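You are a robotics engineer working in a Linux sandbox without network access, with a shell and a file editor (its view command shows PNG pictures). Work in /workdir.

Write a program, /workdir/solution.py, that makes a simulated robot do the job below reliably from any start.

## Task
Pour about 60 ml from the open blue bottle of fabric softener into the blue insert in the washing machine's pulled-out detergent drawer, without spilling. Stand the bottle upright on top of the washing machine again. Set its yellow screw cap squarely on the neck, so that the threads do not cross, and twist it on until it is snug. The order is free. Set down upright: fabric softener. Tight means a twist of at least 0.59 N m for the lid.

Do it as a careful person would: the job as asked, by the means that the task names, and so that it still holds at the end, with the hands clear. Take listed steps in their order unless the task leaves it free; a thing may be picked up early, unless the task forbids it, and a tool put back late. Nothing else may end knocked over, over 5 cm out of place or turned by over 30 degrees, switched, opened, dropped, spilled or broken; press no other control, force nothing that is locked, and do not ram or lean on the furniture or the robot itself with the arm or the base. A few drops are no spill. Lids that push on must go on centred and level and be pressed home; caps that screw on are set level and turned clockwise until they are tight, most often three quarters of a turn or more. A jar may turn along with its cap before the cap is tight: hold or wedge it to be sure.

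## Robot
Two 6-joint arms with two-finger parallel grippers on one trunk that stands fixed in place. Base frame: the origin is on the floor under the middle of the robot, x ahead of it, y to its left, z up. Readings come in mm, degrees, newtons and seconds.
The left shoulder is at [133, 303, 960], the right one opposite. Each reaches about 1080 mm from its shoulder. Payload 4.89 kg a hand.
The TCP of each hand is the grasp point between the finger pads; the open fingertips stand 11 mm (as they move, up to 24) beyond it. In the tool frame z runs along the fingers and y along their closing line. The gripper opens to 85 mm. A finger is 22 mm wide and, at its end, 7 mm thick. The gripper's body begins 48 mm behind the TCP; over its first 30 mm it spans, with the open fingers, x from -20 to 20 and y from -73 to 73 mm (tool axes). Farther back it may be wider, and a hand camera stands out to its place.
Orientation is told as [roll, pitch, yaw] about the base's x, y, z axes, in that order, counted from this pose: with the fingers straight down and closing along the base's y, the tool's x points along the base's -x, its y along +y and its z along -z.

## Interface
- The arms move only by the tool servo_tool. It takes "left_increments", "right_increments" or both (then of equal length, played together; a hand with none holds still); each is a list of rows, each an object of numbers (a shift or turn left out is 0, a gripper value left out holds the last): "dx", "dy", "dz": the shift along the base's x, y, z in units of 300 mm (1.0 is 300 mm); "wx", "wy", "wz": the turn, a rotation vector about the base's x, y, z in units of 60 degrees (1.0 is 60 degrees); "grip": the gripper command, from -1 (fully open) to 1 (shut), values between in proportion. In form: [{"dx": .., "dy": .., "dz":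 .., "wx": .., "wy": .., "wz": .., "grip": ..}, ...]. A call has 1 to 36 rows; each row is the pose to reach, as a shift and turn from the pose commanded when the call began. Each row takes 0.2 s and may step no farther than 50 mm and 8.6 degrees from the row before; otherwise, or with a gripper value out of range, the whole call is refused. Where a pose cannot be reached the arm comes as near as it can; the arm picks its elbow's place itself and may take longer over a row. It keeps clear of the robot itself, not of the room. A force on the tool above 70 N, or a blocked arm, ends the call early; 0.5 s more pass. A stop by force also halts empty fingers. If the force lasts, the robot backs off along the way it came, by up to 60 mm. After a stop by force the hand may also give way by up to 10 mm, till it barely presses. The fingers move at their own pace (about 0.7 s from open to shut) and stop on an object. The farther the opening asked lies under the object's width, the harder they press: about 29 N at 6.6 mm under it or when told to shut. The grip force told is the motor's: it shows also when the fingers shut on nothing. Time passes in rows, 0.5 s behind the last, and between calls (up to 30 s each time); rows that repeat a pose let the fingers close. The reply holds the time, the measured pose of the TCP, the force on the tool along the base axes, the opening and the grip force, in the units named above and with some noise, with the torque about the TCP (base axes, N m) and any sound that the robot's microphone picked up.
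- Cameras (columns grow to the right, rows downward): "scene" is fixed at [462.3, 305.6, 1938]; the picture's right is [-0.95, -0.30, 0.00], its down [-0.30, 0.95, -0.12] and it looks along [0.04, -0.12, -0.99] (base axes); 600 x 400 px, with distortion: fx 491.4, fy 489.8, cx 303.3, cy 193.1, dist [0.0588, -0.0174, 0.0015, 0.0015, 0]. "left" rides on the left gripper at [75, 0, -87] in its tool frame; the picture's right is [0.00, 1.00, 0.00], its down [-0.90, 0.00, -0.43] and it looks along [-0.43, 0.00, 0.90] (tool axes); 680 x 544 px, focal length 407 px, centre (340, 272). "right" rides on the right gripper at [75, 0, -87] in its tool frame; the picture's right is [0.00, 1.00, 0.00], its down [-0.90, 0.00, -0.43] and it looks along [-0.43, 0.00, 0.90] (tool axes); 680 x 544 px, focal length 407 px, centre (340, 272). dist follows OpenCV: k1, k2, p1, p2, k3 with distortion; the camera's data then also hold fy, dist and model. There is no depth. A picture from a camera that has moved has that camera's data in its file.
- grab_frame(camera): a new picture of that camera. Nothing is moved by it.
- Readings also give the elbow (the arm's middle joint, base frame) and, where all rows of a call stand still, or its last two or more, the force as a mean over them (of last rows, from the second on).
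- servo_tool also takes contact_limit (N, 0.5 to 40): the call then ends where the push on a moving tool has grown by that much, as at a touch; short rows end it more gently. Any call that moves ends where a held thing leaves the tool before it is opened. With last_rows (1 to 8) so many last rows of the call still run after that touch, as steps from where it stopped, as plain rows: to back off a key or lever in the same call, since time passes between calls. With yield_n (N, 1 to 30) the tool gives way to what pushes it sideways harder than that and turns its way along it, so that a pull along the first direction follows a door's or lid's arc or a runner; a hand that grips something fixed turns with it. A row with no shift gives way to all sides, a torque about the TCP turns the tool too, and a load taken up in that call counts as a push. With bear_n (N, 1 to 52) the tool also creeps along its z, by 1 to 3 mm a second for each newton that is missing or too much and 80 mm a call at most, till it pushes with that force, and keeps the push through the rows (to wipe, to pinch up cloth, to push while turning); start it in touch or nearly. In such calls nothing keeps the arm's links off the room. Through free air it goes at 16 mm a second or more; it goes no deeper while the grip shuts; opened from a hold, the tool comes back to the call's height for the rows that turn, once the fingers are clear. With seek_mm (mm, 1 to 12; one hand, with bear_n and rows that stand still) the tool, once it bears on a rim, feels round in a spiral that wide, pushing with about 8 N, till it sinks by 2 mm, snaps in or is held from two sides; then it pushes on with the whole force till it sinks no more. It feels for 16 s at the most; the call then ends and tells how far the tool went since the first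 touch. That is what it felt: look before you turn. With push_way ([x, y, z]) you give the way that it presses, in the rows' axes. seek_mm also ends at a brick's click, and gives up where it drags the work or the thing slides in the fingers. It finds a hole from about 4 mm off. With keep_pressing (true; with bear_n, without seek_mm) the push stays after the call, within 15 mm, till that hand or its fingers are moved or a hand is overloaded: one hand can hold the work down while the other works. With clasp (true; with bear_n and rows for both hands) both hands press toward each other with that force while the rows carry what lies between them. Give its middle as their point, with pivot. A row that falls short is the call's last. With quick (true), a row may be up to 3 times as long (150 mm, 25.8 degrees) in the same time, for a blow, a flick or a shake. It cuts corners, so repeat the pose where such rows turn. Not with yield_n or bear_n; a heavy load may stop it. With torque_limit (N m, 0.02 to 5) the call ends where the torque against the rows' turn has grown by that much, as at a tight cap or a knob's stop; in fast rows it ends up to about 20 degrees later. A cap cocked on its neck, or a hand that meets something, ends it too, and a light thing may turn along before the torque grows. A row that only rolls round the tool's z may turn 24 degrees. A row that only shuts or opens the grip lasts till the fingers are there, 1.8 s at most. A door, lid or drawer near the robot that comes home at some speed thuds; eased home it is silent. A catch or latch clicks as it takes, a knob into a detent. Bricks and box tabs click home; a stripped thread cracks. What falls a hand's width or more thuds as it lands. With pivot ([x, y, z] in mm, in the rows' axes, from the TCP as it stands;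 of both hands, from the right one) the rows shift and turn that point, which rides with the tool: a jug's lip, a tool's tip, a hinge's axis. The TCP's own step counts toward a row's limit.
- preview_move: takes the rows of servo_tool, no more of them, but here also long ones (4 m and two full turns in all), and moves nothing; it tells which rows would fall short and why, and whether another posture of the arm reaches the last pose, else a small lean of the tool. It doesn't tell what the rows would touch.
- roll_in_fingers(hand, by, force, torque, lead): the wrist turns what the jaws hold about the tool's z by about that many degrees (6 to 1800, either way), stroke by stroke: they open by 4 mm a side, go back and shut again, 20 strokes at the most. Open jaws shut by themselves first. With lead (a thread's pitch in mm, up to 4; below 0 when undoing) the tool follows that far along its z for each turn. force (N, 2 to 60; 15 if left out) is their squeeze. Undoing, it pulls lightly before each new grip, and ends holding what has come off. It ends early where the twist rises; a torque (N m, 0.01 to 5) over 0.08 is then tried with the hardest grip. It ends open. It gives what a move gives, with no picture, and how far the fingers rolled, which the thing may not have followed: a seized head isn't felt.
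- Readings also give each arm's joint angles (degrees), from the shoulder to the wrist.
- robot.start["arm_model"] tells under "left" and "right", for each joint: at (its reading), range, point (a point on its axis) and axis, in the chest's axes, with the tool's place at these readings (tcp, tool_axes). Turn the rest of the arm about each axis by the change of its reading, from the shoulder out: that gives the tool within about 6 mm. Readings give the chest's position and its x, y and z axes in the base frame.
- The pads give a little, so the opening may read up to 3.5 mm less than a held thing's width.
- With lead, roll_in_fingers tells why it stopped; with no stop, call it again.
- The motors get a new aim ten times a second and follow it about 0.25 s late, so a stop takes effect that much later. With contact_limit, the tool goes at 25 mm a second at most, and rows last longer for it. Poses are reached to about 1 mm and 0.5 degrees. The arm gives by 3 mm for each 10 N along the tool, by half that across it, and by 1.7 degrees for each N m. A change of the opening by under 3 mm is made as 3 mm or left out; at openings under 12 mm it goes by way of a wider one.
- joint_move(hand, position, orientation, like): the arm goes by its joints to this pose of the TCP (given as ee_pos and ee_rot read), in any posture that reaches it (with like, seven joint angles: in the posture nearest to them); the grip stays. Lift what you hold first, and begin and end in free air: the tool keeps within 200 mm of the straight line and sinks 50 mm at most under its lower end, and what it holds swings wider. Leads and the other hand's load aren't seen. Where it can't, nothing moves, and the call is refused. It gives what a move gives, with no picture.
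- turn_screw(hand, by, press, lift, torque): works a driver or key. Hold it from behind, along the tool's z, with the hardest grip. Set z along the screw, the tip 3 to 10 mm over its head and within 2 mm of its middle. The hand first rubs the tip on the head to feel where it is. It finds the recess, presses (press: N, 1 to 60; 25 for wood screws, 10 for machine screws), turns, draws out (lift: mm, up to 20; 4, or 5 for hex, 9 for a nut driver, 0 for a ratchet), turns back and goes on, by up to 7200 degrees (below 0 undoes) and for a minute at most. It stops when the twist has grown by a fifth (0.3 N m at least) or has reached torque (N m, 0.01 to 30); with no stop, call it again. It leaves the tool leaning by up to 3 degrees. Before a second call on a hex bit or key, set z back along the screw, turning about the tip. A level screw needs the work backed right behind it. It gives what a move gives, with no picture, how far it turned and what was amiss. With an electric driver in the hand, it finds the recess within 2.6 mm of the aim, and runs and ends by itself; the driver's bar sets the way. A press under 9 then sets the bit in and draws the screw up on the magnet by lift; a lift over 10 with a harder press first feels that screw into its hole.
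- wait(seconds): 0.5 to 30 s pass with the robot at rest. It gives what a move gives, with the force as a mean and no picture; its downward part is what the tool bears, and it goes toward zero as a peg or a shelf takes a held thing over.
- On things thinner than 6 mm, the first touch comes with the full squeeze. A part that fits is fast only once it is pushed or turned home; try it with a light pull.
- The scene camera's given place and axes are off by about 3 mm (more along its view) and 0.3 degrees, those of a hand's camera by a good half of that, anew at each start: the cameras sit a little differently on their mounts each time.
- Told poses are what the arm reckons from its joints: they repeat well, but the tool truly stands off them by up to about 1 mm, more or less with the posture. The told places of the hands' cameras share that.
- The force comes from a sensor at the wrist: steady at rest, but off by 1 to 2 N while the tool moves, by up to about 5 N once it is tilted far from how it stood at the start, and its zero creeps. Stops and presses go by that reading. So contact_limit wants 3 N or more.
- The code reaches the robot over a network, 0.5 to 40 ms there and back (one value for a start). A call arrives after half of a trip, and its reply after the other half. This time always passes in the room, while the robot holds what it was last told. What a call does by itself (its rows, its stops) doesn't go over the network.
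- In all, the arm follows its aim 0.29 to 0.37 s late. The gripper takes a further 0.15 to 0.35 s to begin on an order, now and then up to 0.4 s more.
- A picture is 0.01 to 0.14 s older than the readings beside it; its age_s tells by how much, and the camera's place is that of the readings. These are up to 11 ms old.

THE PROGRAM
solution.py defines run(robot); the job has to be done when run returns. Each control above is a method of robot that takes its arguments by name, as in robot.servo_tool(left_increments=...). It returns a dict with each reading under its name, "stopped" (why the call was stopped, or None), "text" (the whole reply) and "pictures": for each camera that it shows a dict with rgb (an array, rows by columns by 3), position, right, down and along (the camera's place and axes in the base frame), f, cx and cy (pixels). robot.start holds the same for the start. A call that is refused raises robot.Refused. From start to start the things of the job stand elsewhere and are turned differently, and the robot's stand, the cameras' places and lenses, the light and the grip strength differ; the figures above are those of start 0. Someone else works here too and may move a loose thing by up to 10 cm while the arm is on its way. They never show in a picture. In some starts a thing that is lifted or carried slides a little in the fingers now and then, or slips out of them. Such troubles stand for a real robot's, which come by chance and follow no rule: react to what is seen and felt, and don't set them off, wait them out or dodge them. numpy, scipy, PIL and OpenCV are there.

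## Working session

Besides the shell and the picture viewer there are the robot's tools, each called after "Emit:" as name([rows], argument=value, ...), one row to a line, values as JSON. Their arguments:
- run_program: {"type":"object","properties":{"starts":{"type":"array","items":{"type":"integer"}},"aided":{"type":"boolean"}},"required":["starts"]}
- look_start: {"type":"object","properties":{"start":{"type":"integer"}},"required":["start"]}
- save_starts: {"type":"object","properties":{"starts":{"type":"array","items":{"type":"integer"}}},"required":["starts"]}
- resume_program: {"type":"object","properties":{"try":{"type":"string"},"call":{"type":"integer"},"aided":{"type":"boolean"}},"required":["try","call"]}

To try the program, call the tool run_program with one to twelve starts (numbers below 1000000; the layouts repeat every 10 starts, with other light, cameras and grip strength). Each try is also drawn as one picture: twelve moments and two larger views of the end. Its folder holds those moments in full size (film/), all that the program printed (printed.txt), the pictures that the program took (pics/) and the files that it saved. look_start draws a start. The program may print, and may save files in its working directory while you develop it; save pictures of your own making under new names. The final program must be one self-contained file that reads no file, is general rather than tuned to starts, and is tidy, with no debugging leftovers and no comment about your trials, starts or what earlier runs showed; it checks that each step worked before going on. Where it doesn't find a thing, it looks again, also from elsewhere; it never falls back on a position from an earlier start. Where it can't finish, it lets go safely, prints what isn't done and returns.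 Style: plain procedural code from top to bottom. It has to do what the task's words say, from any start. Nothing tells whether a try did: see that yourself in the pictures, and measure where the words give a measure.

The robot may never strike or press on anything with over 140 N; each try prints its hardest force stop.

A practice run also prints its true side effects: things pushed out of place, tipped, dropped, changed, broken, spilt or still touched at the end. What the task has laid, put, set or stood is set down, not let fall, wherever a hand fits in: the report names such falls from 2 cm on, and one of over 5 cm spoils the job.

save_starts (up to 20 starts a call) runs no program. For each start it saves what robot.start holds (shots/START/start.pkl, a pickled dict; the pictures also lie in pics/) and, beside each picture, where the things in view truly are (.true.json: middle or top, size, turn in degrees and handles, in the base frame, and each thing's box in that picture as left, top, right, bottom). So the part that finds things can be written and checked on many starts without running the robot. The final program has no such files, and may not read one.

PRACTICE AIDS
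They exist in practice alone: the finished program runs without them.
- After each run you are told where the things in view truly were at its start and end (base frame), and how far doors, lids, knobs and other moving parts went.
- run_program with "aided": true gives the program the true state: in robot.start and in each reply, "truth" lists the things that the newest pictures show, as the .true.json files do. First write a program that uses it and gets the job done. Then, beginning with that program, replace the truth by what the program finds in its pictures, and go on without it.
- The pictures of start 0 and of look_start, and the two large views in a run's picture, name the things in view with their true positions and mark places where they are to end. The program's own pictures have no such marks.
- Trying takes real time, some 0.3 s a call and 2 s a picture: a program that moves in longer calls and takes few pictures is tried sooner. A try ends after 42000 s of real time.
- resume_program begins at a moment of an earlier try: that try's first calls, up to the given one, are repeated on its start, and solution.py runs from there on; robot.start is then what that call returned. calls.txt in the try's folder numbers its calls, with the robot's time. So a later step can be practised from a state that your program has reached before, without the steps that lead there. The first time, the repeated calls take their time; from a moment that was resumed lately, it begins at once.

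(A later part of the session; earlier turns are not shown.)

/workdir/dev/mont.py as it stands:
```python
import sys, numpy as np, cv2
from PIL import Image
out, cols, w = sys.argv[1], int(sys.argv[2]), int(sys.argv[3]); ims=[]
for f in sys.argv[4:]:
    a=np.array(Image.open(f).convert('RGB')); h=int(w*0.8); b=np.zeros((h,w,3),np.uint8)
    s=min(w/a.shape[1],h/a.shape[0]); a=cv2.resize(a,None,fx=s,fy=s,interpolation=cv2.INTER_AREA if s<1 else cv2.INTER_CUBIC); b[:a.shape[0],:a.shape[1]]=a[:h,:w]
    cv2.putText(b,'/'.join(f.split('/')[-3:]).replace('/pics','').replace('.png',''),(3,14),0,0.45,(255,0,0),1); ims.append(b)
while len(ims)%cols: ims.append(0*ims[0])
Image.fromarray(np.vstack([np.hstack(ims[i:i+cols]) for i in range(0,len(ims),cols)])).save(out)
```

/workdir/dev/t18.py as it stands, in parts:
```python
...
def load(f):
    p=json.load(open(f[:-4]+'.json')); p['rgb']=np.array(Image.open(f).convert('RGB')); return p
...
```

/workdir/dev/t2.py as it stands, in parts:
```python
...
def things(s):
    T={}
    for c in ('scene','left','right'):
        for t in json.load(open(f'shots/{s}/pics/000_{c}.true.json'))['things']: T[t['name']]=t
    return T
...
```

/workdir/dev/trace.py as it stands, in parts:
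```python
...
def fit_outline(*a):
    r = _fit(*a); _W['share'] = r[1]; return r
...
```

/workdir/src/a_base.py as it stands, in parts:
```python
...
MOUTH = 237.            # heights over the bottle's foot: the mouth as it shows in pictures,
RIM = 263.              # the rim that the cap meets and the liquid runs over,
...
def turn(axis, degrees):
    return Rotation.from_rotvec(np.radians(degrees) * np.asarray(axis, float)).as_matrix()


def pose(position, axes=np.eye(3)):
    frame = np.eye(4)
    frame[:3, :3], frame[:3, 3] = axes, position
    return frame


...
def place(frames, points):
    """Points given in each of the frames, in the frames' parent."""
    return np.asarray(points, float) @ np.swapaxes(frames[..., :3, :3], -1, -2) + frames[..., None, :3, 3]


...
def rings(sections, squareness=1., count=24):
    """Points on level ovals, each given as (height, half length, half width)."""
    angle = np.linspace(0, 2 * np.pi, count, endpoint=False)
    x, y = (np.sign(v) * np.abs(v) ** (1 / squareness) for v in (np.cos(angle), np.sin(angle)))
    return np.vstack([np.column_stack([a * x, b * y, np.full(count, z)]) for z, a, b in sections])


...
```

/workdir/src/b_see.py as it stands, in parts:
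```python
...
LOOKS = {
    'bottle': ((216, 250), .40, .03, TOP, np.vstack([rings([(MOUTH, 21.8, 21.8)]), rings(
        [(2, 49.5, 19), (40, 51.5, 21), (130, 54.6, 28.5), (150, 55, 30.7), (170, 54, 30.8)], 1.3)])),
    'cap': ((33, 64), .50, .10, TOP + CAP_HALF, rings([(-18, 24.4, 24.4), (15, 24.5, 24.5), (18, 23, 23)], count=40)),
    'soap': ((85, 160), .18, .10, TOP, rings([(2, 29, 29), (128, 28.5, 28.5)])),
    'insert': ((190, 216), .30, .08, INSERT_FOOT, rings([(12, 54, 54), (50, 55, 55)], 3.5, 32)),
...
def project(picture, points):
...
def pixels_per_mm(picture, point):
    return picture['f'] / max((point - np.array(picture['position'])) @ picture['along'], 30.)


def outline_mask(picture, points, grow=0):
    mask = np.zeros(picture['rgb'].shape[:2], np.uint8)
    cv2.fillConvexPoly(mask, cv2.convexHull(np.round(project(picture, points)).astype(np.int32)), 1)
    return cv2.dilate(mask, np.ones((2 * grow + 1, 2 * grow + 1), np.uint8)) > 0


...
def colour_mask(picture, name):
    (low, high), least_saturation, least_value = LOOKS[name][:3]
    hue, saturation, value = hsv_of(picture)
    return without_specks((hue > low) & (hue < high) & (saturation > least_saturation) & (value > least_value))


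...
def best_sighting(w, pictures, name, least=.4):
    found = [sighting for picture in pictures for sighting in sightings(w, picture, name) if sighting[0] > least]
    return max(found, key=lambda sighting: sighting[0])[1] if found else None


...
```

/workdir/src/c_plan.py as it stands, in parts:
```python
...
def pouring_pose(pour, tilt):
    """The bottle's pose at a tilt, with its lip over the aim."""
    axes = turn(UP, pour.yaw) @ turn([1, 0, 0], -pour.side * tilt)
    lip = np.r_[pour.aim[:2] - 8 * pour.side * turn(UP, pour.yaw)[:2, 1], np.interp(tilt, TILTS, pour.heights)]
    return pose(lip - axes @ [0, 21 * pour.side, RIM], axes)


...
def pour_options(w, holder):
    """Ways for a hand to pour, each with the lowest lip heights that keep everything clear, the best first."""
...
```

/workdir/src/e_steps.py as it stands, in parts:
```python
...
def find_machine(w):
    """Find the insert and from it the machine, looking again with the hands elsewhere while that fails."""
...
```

View /workdir/runs/033_start38/film.png

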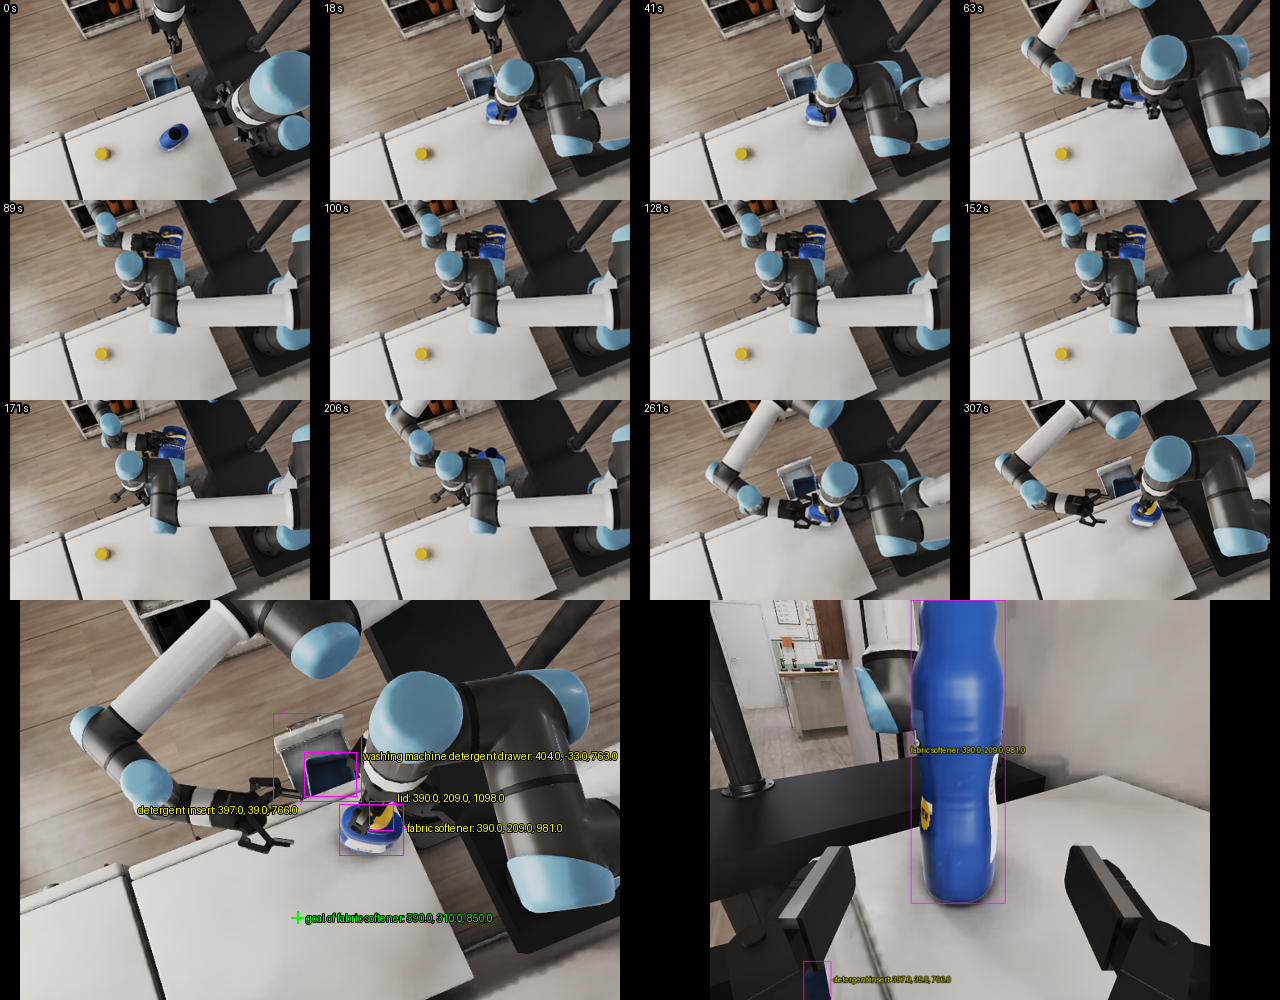

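View /workdir/runs/033_start47/film.png

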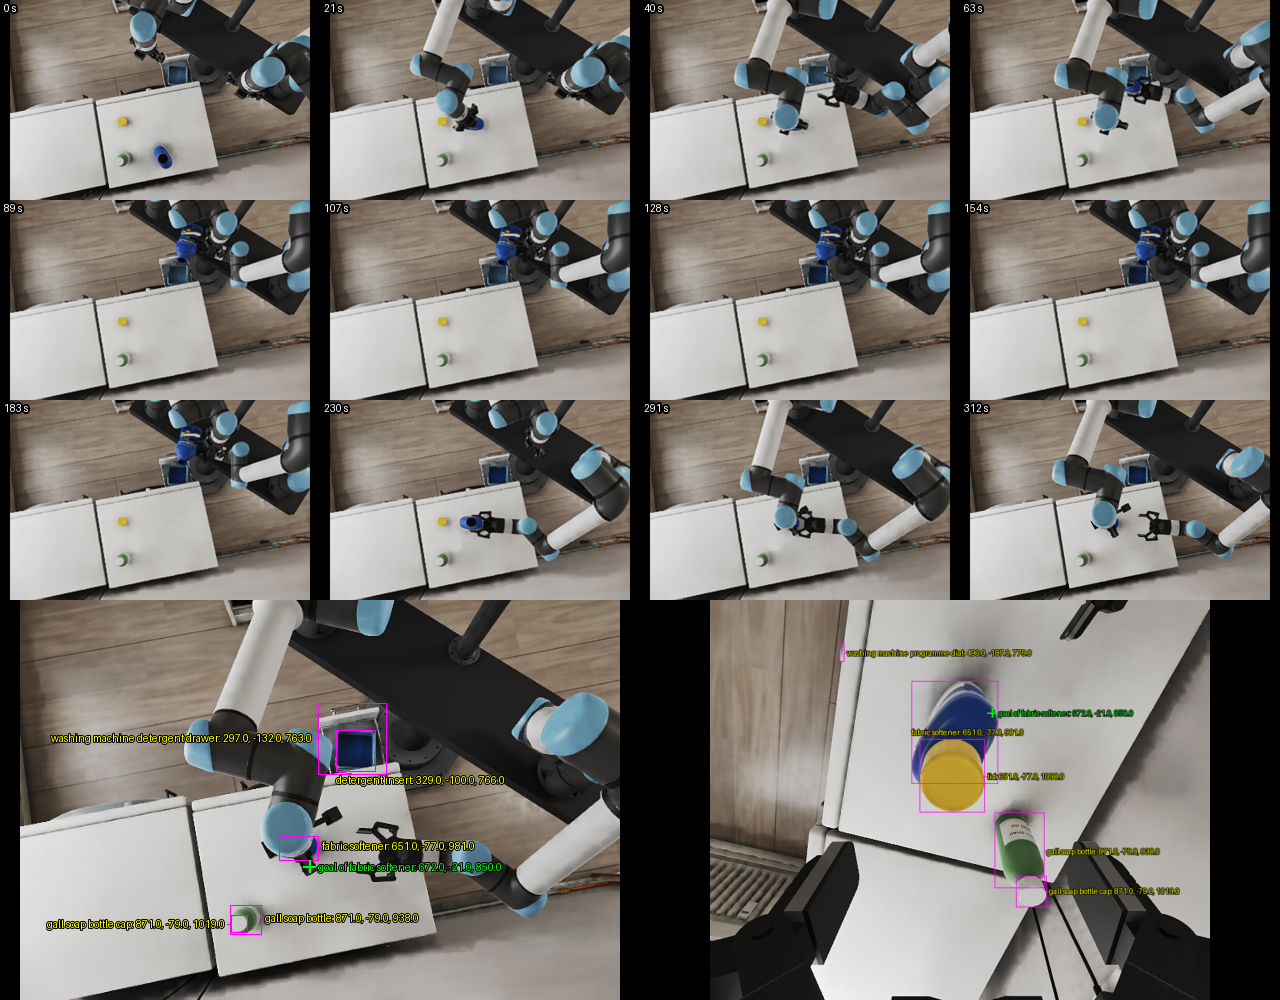

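```bash
cd /workdir && python dev/mont.py dev/a.png 3 520 runs/033_start38/pics/{058_left,059_scene,128_left,149_left}.png runs/033_start47/pics/{055_right,136_right}.png runs/032_start35/pics/{033_left,034_scene,077_left}.png; python - <<'E'
import json
for t in json.load(open('/workdir/shots/8/pics/000_scene.true.json')): print(t) if isinstance(t,dict) else print(t)
E
```

```text
time_s
things
```

View /workdir/dev/a.png

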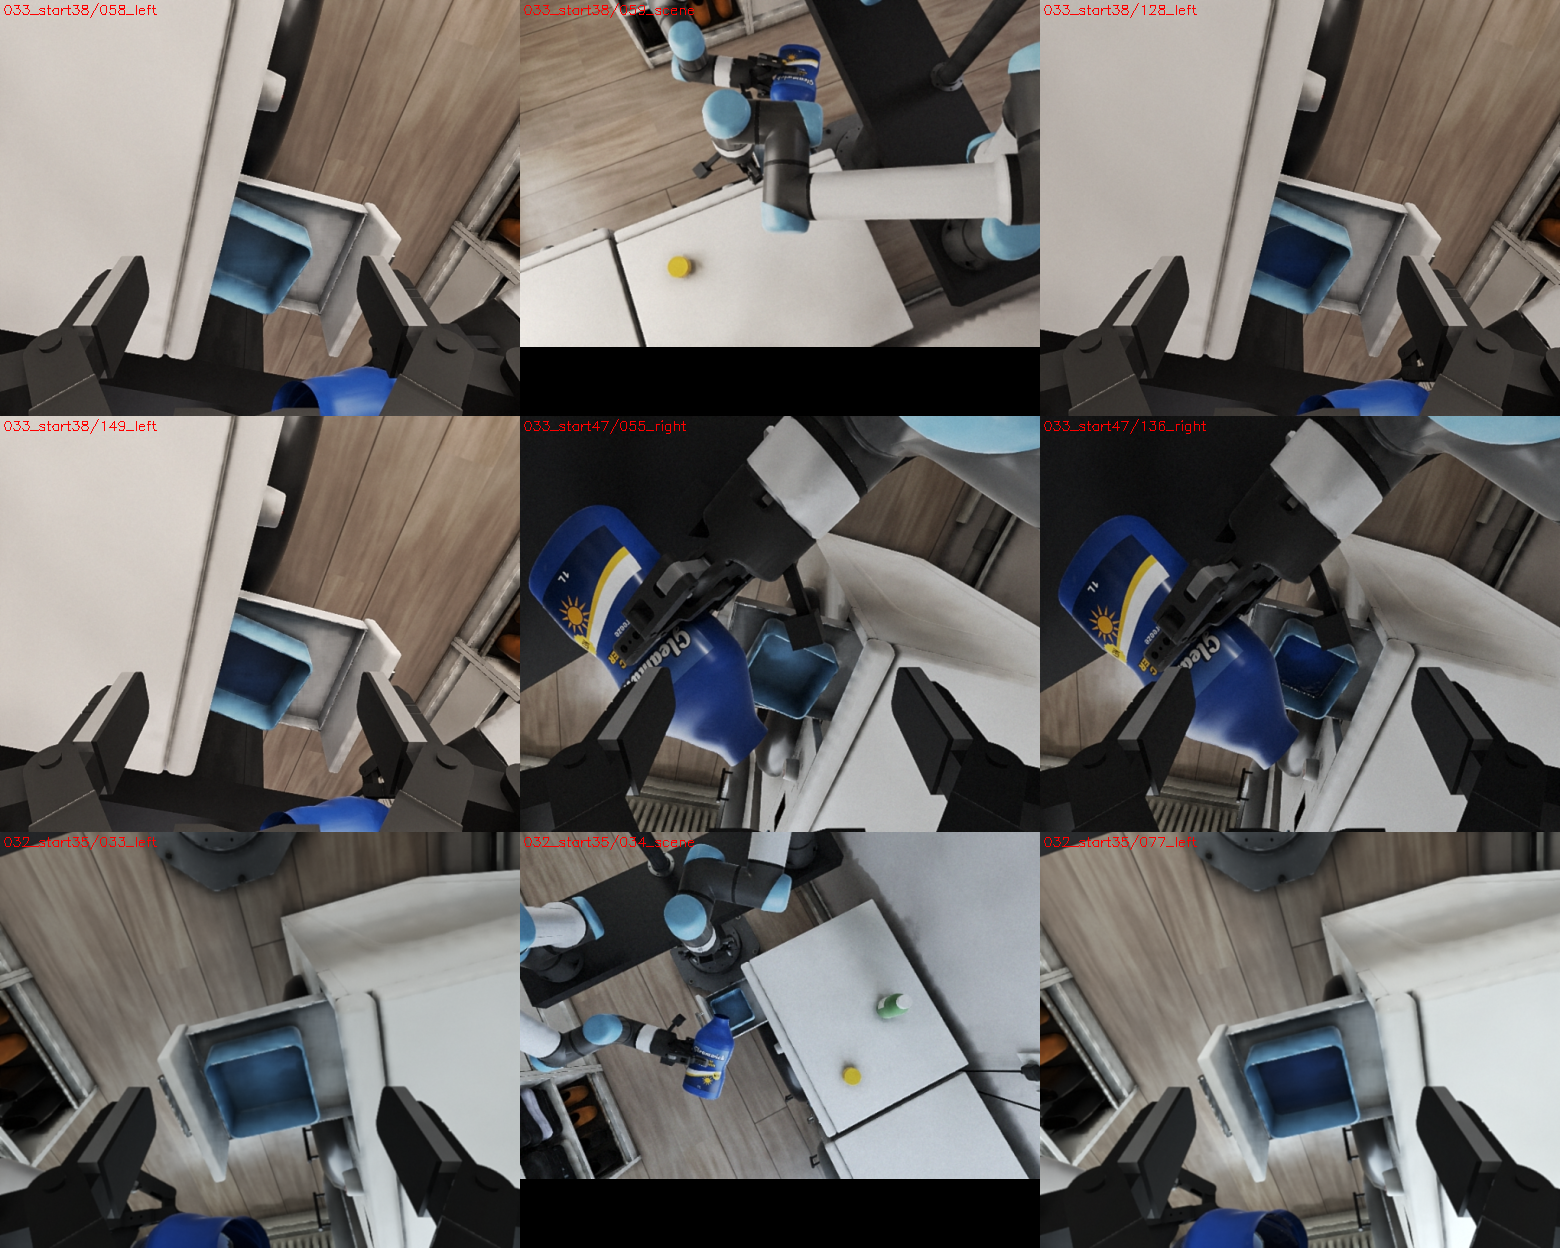

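```bash
cd /workdir && cat dev/t17.py | head -30; cat dev/pic_at.py; sed -n 52,58p runs/033_start47/calls.txt | cut -c1-400; python - <<'E'
import json
d=json.load(open('/workdir/shots/8/pics/000_scene.true.json'))
for t in d['things']: print(t)
print(open('/workdir/runs/033_start47/pics/055_right.json').read()[:900])
E
```

```text
import sys,glob,json,numpy as np,cv2
from PIL import Image
G={}
exec(''.join(open(f).read() for f in sorted(glob.glob('src/[a-b]_*.py'))),G); globals().update({k:v for k,v in G.items() if not k.startswith('__')})
def load(f):
    p=json.load(open(f[:-4]+'.json')); p['rgb']=np.array(Image.open(f).convert('RGB')); return p
tiles=[]
for f in sys.argv[1:]:
    p=load(f); m=colour_mask(p,'cap'); sh,fr=sightings(SimpleNamespace(machine=None,things={}),p,'cap')[0]
    pts=project(p,place(fr,LOOKS['cap'][4])); c=pts.mean(0).astype(int); r=int(np.ptp(pts,axis=0).max()*.65); K=500/(2*r)
    big=lambda i,it:cv2.warpAffine(i,np.array([[K,0,-(c[0]-r-.0)*K],[0,K,-(c[1]-r)*K]]),(500,500),flags=it)
    im=big(p['rgb'],cv2.INTER_LINEAR); v=vivid_part(p,m&outline_mask(p,place(fr,LOOKS['cap'][4]),10),.32)
    cs,_=cv2.findContours(big(v.astype(np.uint8),cv2.INTER_NEAREST),cv2.RETR_EXTERNAL,cv2.CHAIN_APPROX_NONE); cv2.drawContours(im,cs,-1,(255,0,0),1)
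    cv2.polylines(im,[cv2.convexHull(((pts-c+r)*K).astype(np.int32))],True,(0,0,255),1); cv2.putText(im,f[5:]+' %.2f'%sh,(2,14),0,.5,(255,0,255),1); tiles.append(im)
while len(tiles)%3: tiles.append(0*tiles[0])
Image.fromarray(np.vstack([np.hstack(tiles[i:i+3]) for i in range(0,len(tiles),3)])).save('dev/a.png')
import sys,glob,re
run=sys.argv[1]; pics=sorted(glob.glob(f'/workdir/runs/{run}/pics/*.png')); calls=[l.split() for l in open(f'/workdir/runs/{run}/calls.txt')]
grabs=[float(c[1]) for c in calls if c[3]=='grab_frame']; pics=[p for p in pics if not p.split('/')[-1].startswith('000')]; grabs=grabs[len(grabs)-len(pics):]
for t in sys.argv[2:]:
    print(*[p for p,g in zip(pics,grabs) if abs(g-float(t))<.05])
52 103.6 s servo_tool
53 105.1 s servo_tool
54 106.6 s servo_tool
55 108.0 s servo_tool
56 109.5 s servo_tool
57 111.0 s servo_tool
58 114.4 s servo_tool
{'name': 'fabric softener', 'centre': [466.0, 274.0, 981.0], 'size': [112.0, 66.0, 263.0], 'yaw': 13.0, 'tilt': 0, 'foot_top_z': [850.0, 1113.0], 'box': [292, 215, 339, 254]}
{'name': 'detergent insert', 'centre': [397.0, 39.0, 766.0], 'size': [110.0, 110.0, 50.0], 'yaw': 169.0, 'tilt': 0, 'foot_top_z': [741.0, 791.0], 'box': [306, 137, 346, 168]}
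{'name': 'washing machine top', 'top': [590.0, 310.0, 850.0], 'size': [360.0, 520.0], 'yaw': -90.0}
{'name': 'gall soap bottle cap', 'centre': [740.0, 475.0, 1019.0], 'size': [35.0, 35.0, 20.0], 'yaw': -90.0, 'tilt': 0, 'foot_top_z': [1009.0, 1029.0], 'box': [201, 328, 218, 345]}
{"position": [109.7, 19.8, 1137.0], "right": [0.5041, 0.8636, 0.0017], "down": [0.7781, -0.4551, 0.4331], "along": [0.3748, -0.2171, -0.9013], "f": 407.4, "cx": 340.0, "cy": 272.0, "age_s": 0.023}
```

```bash
cd /workdir && cat > dev/t19.py <<'E'
import sys,glob,json,numpy as np,cv2
from PIL import Image
G={}
exec(''.join(open(f).read() for f in sorted(glob.glob('src/[a-f]_*.py'))),G); globals().update({k:v for k,v in G.items() if not k.startswith('__')})
def load(f):
    p=json.load(open(f[:-4]+'.json')); p['rgb']=np.array(Image.open(f).convert('RGB'))
    for k in ('position','right','down','along'): p[k]=np.array(p[k])
    return p
def world(run):
    st={'pictures':{c:load(f'runs/{run}/pics/000_{c}.png') for c in ('scene','left','right')}}
    w=SimpleNamespace(robot=SimpleNamespace(start=st),reply=st,machine=None,things={},capped=False)
    pics=find_machine(w)
    for n in ('bottle','cap','soap'): 
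        s=best_sighting(w,pics,n)
        if s is not None: w.things[n]=s
    return w
if __name__=='__main__':
  tiles=[]
  for run,pic,hand,yaw,side,tilt in (('033_start47','055_right','left',285,1,70.76),('032_start35','034_scene','right',45,1,69.72),('033_start38','059_scene','right',150,-1,70.5)):
    w=world(run); pour=min(pour_options(w,hand),key=lambda o:abs(o.yaw-yaw)+50*(o.side!=side)); exp=pouring_pose(pour,tilt)
    p=load(f'runs/{run}/pics/{pic}.png'); shape=LOOKS['bottle'][4]
    m=colour_mask(p,'bottle')&outline_mask(p,place(exp,shape),int(25*pixels_per_mm(p,exp[:3,3])))
    fr,sh=fit_outline(p,m,shape,lambda n:exp@pose([n[0],0,n[1]],turn([0,1,0],n[2])),[np.zeros(3)])
    print(run,pour.yaw,sh,np.round(np.linalg.inv(exp)@fr,2)[:3,3])
    pts=project(p,place(fr,shape)); c=pts.mean(0).astype(int); r=int(np.ptp(pts,axis=0).max()*.65); K=700/(2*r)
    big=lambda i,it:cv2.warpAffine(i,np.array([[K,0,-(c[0]-r-.0)*K],[0,K,-(c[1]-r)*K]]),(700,700),flags=it)
    im=big(p['rgb'],cv2.INTER_LINEAR)
    cs,_=cv2.findContours(big(m.astype(np.uint8),cv2.INTER_NEAREST),cv2.RETR_EXTERNAL,cv2.CHAIN_APPROX_NONE); cv2.drawContours(im,cs,-1,(255,0,0),1)
    cv2.polylines(im,[cv2.convexHull(((pts-c+r)*K).astype(np.int32))],True,(0,255,0),1)
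    cv2.polylines(im,[cv2.convexHull(((project(p,place(exp,shape))-c+r)*K).astype(np.int32))],True,(255,255,0),1); tiles.append(im)
  Image.fromarray(np.hstack(tiles)).save('dev/a.png')
E
python dev/t19.py
```

```text
033_start47 285.0 0.5 [-8.12  0.    0.23]
032_start35 45.0 0.8125 [-3.73 -0.    1.88]
033_start38 150.0 0.5625 [-6.73  0.    2.73]
```

View /workdir/dev/a.png

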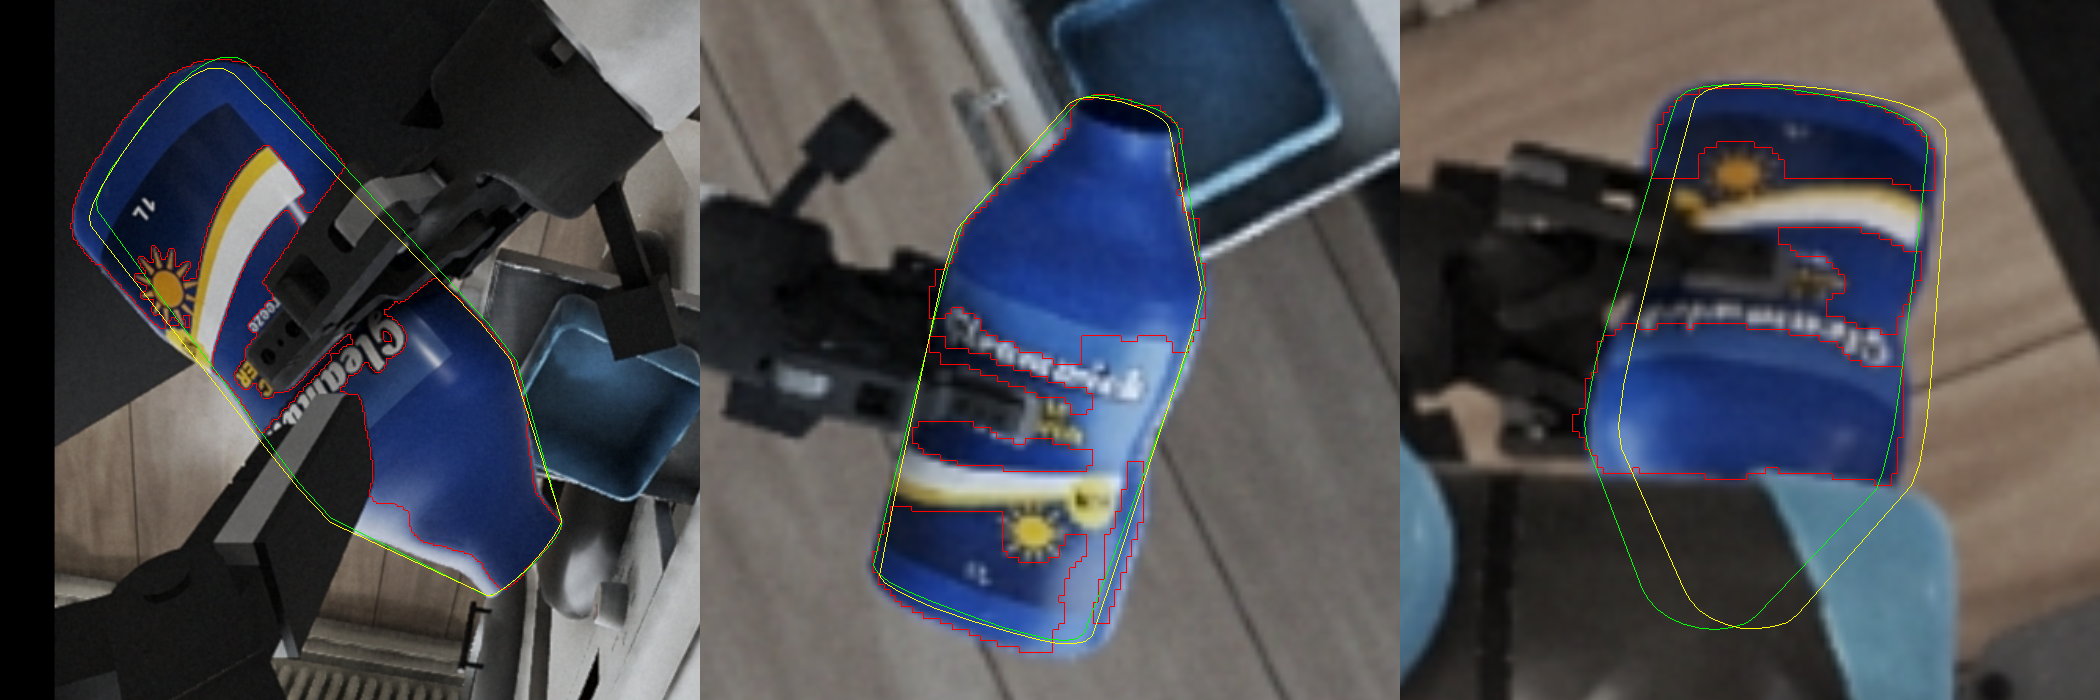

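```bash
cd /workdir && cat > dev/t20.py <<'E'
from t19 import *
w=world('033_start47'); pour=min(pour_options(w,'left'),key=lambda o:abs(o.yaw-285)+50*(o.side!=1)); pour.aim=np.array([329.3,-96.6,0])*0+pour.aim; exp=pouring_pose(pour,70.76)
p=load('runs/033_start47/pics/055_right.png'); shape=LOOKS['bottle'][4]
m=colour_mask(p,'bottle')&outline_mask(p,place(exp,shape),35)
for foot in ([(0,50,27),(12,55,31)],[(0,51,27),(10,55,32)],[(0,52,29),(10,56,33)],[(2,54,31)],[(2,55,33)],[(2,53,30)]):
    s=np.vstack([rings([(MOUTH,21.8,21.8)]),rings(foot+[(150,55,30.7),(170,54,30.8)],1.3)])
    fr,sh=fit_outline(p,m,s,lambda n:exp@pose([n[0],0,n[1]],turn([0,1,0],n[2])),[np.zeros(3)])
    d=np.linalg.inv(exp)@fr; print(foot,sh,place(d,[[0,0,0],[0,0,RIM]]).round(1).tolist())
E
cd dev && sed -i 's#glob.glob(.src/#glob.glob('"'"'/workdir/src/#' t19.py && cd .. && PYTHONPATH=dev python dev/t20.py; sed -n 1,60p dev/mock.py | cut -c1-260
```

```text
import sys,glob,time,json,pickle,traceback; sys.path.insert(0,'dev')
import numpy as np
G={}
exec(''.join(open(f).read() for f in sorted(glob.glob('src/[a-h]_*.py'))),G); globals().update({k:v for k,v in G.items() if not k.startswith('__')})
from t2 import things
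np.set_printoptions(precision=0,suppress=True,linewidth=200)
import os; DROPS=int(os.environ.get('DROPS',0))
class Mock:
    class Refused(Exception): pass
    def __init__(s,machine,T,tools,rng,shove=None):
        s.M=machine; s.T=T; s.tool=tools; s.wrist=dict(left=1,right=1); s.gap=dict(left=85.,right=85.); s.held=dict(left=None,right=None); s.t=0; s.rng=rng
        s.worst=(1e9,''); s.log=[]; s.torque=0; s.shove=shove; s.drop=DROPS; s.ml=rng.uniform(330,480); s.poured=0; s.looks=0; s.start=s.reply(); s.start['pictures']={c:c for c in ('scene','left','right')}
    def reply(s,stopped=None,**k):
        r=dict(stopped=stopped,text='',time_s=s.t,**k)
        for h in HANDS:
            r[h+'_ee_pos']=s.tool[h][:3,3].tolist(); r[h+'_ee_rot']=Rotation.from_matrix(s.tool[h][:3,:3]@np.diag([-1.,1,-1])).as_euler('xyz',degrees=True).tolist()
            r[h+'_joint angles']=np.insert(joints_for(h,s.tool[h],s.wrist[h])[0],2,0).tolist(); r[h+'_finger_gap']=s.gap[h]; r[h+'_grasp_force']=30 if s.held[h] else 0
            wt=(s.ml*.0098+.6) if s.held[h] and s.held[h][0]=='bottle' and place(s.T['bottle'],BOTTLE_HULL)[:,2].min()>TOP+.5 or s.T['bottle'][2,2]<.9 and s.held[h] else 0
            r[h+'_mean force']=r[h+'_contact_force']=[0,0,-wt]; r[h+'_torque']=np.cross(.01*s.tool[h][:3,2],[0,0,-wt])+[0,0,s.torque]
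        return r
    def check(s,h,q,tag):
        w=SimpleNamespace(machine=s.M); c,r=arm_spheres(h,q)
        near={n:f for n,f in s.T.items() if n in BULK and not(s.held[h] and s.held[h][0]==n) and (n!='cap' or np.linalg.norm(f[:3,3]-s.tool[h][:3,3])>60) and np.linalg.norm((f[:3,3]-c[0,-1]/2-c[0,-2]/2)[:2])>(75 if n=='bottle' else 45) and f[2,2]>.99 and abs(f
        load=load_of(BOTTLE_HULL if s.held[h][0]=='bottle' else CAP_HULL,s.held[h][1],0) if s.held[h] else ()
        o=other(h); g=min(room_round(w,h,q,near,load)[0],sphere_gap((c,r),arm_spheres(o,joints_for(o,s.tool[o],s.wrist[o])))[0])
        if g<s.worst[0]: s.worst=(round(float(g),1),h,tag,s.tool[h][:3,3].round(),round(s.t))
    def put(s,h,T):
        s.tool[h]=T
        if s.held[h]: s.T[s.held[h][0]]=T@np.linalg.inv(s.held[h][1])
        if s.shove and not any(s.held.values()) or s.shove and s.shove=='cap' and not s.held[h]:
            f=s.T[s.shove]
            if np.linalg.norm((T[:3,3]-f[:3,3])[:2])<s.rng.uniform(30,200):
                for _ in range(50):
                    n=pose(np.r_[s.rng.uniform(-70,70,2),0])@f@standing(0,0,s.rng.uniform(-40,40),0); u,v=(np.linalg.inv(s.M)@n)[:2,3]
                    if 60<u<520 and 60<v<420 and all(distance(n,o)>120 for k,o in s.T.items() if k!=s.shove): s.T[s.shove]=n; break
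                s.shove=None
    def flow(s,dt):
        tilt=np.degrees(np.arccos(np.clip(s.T['bottle'][2,2],-1,1))); over=s.ml-(450-(tilt-90)*45) if tilt>60 else 0
        d=max(0,over)*(1-np.exp(-dt*.6)); s.ml-=d; s.poured+=d; s.t+=dt
    def servo_tool(s,left_increments=None,right_increments=None,contact_limit=None,bear_n=None,seek_mm=None,pivot=None,**k):
        h='left' if left_increments else 'right'; rows=left_increments or right_increments; assert 1<=len(rows)<=36
        T0=s.tool[h]; prev=T0; s.flow(.5)
        for i,r in enumerate(rows):
            R=turn(np.array([r.get(k,0) for k in('wx','wy','wz')]),60); pv=np.zeros(3) if pivot is None else np.array(pivot)
            T=pose(T0[:3,3]+pv-R@pv+300*np.array([r.get(k,0) for k in('dx','dy','dz')]),R@T0[:3,:3]); a,b=difference(prev,T); prev=T; s.flow(.2)
            if np.linalg.norm(a)>50 or np.linalg.norm(b)>8.6: raise s.Refused('row too long %s %s'%(a,b))
            q=joints_for(h,T,s.wrist[h])
            if np.isnan(q).any(): s.log.append('unreachable'); return s.reply()
            low=place(T@np.linalg.inv(s.held[h][1]),HULLS[s.held[h][0]] if s.held[h][0]=='bottle' else LOOKS['cap'][4])[:,2].min() if s.held[h] else 9999
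            if contact_limit and low<TOP:
                s.put(h,raised(T,TOP-low)); return s.reply('touch')
            if s.drop and s.held[h] and s.held[h][0]=='cap' and low>TOP+60 and s.rng.random()<.15:
                s.drop-=1; s.put(h,T); s.held[h]=None; s.gap[h]=5.
                for _ in range(200):
                    n=resting(*(T[:2,3]+s.rng.normal(0,80,2)),s.rng.uniform(0,360),s.rng.choice([0,90,90,90,180])); u,v=(np.linalg.inv(s.M)@n)[:2,3]
                    if 25<u<620 and 25<v<470 and np.hypot(*(n-s.T['soap'])[:2,3])>54 and np.hypot(*((np.linalg.inv(s.T['bottle'])@n)[:2,3]/[80,56]))>1: break
                s.T['cap']=n; s.log.append('DROP u%.0f v%.0f tip%.0f soap%.0f bot%.0f'%(u,v,tip_of(n),np.hypot(*(n-s.T['soap'])[:2,3]),np.hypot(*(n-s.T['bottle'])[:2,3]))); return s.reply('left the tool')
            s.put(h,T); s.check(h,q,'servo')
            if s.held[h] and s.held[h][0]=='cap' and getattr(s,'tight',0) and i==0: s.torque+=.2
            if 'grip' in r:Traceback (most recent call last):
  File "/workdir/dev/t20.py", line 1, in <module>
    from t19 import *
  File "/workdir/dev/t19.py", line 1, in <module>
    import sys,glob,json,numpy as np,cv2
ModuleNotFoundError: No module named 'cv2'
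```

```bash
cd /workdir && python dev/t20.py; sed -n 60,130p dev/mock.py | cut -c1-240
```

```text
[(0, 50, 27), (12, 55, 31)] 0.71875 [[-4.1, 0.0, 0.3], [0.7, 0.0, 263.2]]
[(0, 51, 27), (10, 55, 32)] 0.78125 [[-0.7, 0.0, 0.0], [-1.5, 0.0, 263.0]]
[(0, 52, 29), (10, 56, 33)] 0.8125 [[-2.6, 0.0, 1.1], [1.3, 0.0, 264.1]]
[(2, 54, 31)] 0.78125 [[-3.1, 0.0, 1.0], [1.2, 0.0, 264.0]]
[(2, 55, 33)] 0.78125 [[-2.8, 0.0, 1.9], [2.4, 0.0, 264.9]]
[(2, 53, 30)] 0.78125 [[-3.2, 0.0, 0.5], [0.5, -0.0, 263.5]]
            if 'grip' in r:
                s.t+=1.5
                if r['grip']<0:
                    if s.held[h] and s.held[h][0]=='bottle' and s.T['bottle'][2,3]<TOP+10: s.T['bottle'][2,3]=TOP
                    s.held[h]=None; s.gap[h]=85.
                elif not s.held[h]:
                    s.gap[h]=0
                    for n,z,g in(('cap',0,36 if abs(T[:3,1]@s.T['cap'][:3,2])>.7 else 49.5),('bottle',244,42.5),('bottle',110,61.5)):
                        if np.linalg.norm(s.T[n][:3,3]+z*UP-T[:3,3]-10*T[:3,2])<12: s.held[h]=(n,np.linalg.inv(s.T[n])@T); s.gap[h]=g; break
        if bear_n and s.held[h]: s.put(h,raised(s.tool[h],TOP+RIM-CAP_SEAT-s.T['cap'][2,3])); return s.reply('seated' if seek_mm else None)
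        return s.reply()
    def joint_move(s,hand,position,orientation,like):
        q0=joints_for(hand,s.tool[hand],s.wrist[hand])[0]; s.wrist[hand]=np.sign(like[5]); s.t+=4; s.log.append('flip '+hand)
        s.put(hand,pose(position,Rotation.from_euler('xyz',orientation,degrees=True).as_matrix()@np.diag([-1.,1,-1])))
        for q in np.linspace(q0,np.delete(like,2),20): s.check(hand,q[None],'joint')
        return s.reply()
    def wait(s,seconds): s.flow(seconds+.5); return s.reply()
    def grab_frame(s,camera): s.looks+=1; return dict(pictures={camera:camera})
    def roll_in_fingers(s,hand,**k): s.t+=45; s.tight=1; s.held[hand]=None; s.gap[hand]=74; return s.reply('the twist at the wrist rose to the torque asked for',**{'fingers rolled':270})
def play(label,M,T,tools,seed=0,shove=None,verbose=False):
    rng=np.random.default_rng(seed); m=Mock(M,T,tools,rng,shove); W={}
    def sight(w,p,name):
        W['w']=w
        if name=='cap' and m.T['cap'][2,3]>TOP+30: return []
        return [(.9,pose(np.r_[rng.normal(0,4 if p=='scene' else .7,2),0])@m.T[name])]
    G['sightings']=sight; G['machine_from']=lambda p,i:(.9,M@standing(*rng.normal([0,6],4),0,0))
    G['mouth_in']=lambda p,b: m.T['bottle'][:3,3]+MOUTH*UP; G['held_thing_in']=lambda p,n,e,f: max(either_way(m.T[n]),key=lambda b:b[:3,0]@e[:3,0]) if n=='bottle' else pose(m.T[n][:3,3],e[:3,:3])
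    for n in ('move_over_top','make_way'):
        if n+'_0' not in G: G[n+'_0']=G[n]
    def mot(w,name,*a):
        r=G['move_over_top_0'](w,name,*a); m.log.append(name[0]+(('%.0f'%tip_of(m.T[name]) if name=='cap' else '') if r else '-')); return r
    G['move_over_top']=mot
    G['print']=(lambda *a:m.log.append(' '.join(map(str,a)))) 
    t0=time.time()
    try: G['run'](m); err=''
    except Exception as e: err='EXC '+repr(e)+' @ '+' > '.join(f.name for f in traceback.extract_tb(e.__traceback__)[1:])
    p=getattr(W['w'],'pour',None); b=np.linalg.inv(M)@m.T['bottle']
    print(label,'t %.0f cpu %.0f looks %d'%(m.t,time.time()-t0,m.looks),(p.holder,round(p.yaw),p.side,p.wrist,round(p.heights[-1])) if p else None,'station',b[:2,3],round(yaw_of(b)),'ml %.0f'%m.poured,'worst',m.worst,[l.replace(' poured, an
def real(s):
    st=pickle.load(open(f'shots/{s}/start.pkl','rb')); TT=things(s); P=st['pictures']; w=SimpleNamespace(machine=None,things={},reply=st)
    tt=TT['washing machine top']; w.machine=standing(*tt['top'][:2],tt['yaw']+90,0)@pose([-293,-238,0])
    for name in ('insert','bottle','cap','soap'): w.things[name]=max([v for c in P for v in sightings(w,P[c],name)],key=lambda v:v[0])[1]
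    return w.machine,w.things,{h:tool_of(w,h) for h in HANDS}
STANDS=[(-247,-72,0),(-297,-72,0),(-347,-72,0),(-397,-72,0),(-447,-72,0),(-347,-172,0),(-250,-270,45),(-197,-222,45),(-150,-290,45),(100,-420,90),(200,-470,90),(300,-420,90)]
def fake(k):
    rng=np.random.default_rng(k); st=STANDS[k%len(STANDS)]; M=np.linalg.inv(standing(*st,0))
    while True:
        T=dict(insert=M@standing(107,rng.uniform(-80,-33),0,741),bottle=M@standing(rng.uniform(100,330),rng.uniform(55,360),rng.uniform(0,180)),cap=M@resting(453,148),soap=M@standing(rng.uniform(320,530),rng.uniform(230,410)))
        if distance(T['bottle'],T['soap'])>130 and distance(T['cap'],T['soap'])>85 and distance(T['cap'],T['bottle'])>130: break
    return st,M,T,dict(left=from_above([380,rng.uniform(250,420) if st[2]==0 else 200,1280],0),right=from_above([385,-40 if st[2]==0 else -160,1230],0))
if __name__=='__main__':
    mode=sys.argv[1]; ks=range(int(sys.argv[2]),int(sys.argv[3]))
    for k in ks:
        if mode=='real': play(k,*real(k%20),seed=k,shove=None if DROPS else [None,None,'bottle','cap'][k//10%4])
        else: st,*a=fake(k); play((k,st),*a,seed=k,shove=[None,'bottle','cap'][k//12%3])
```

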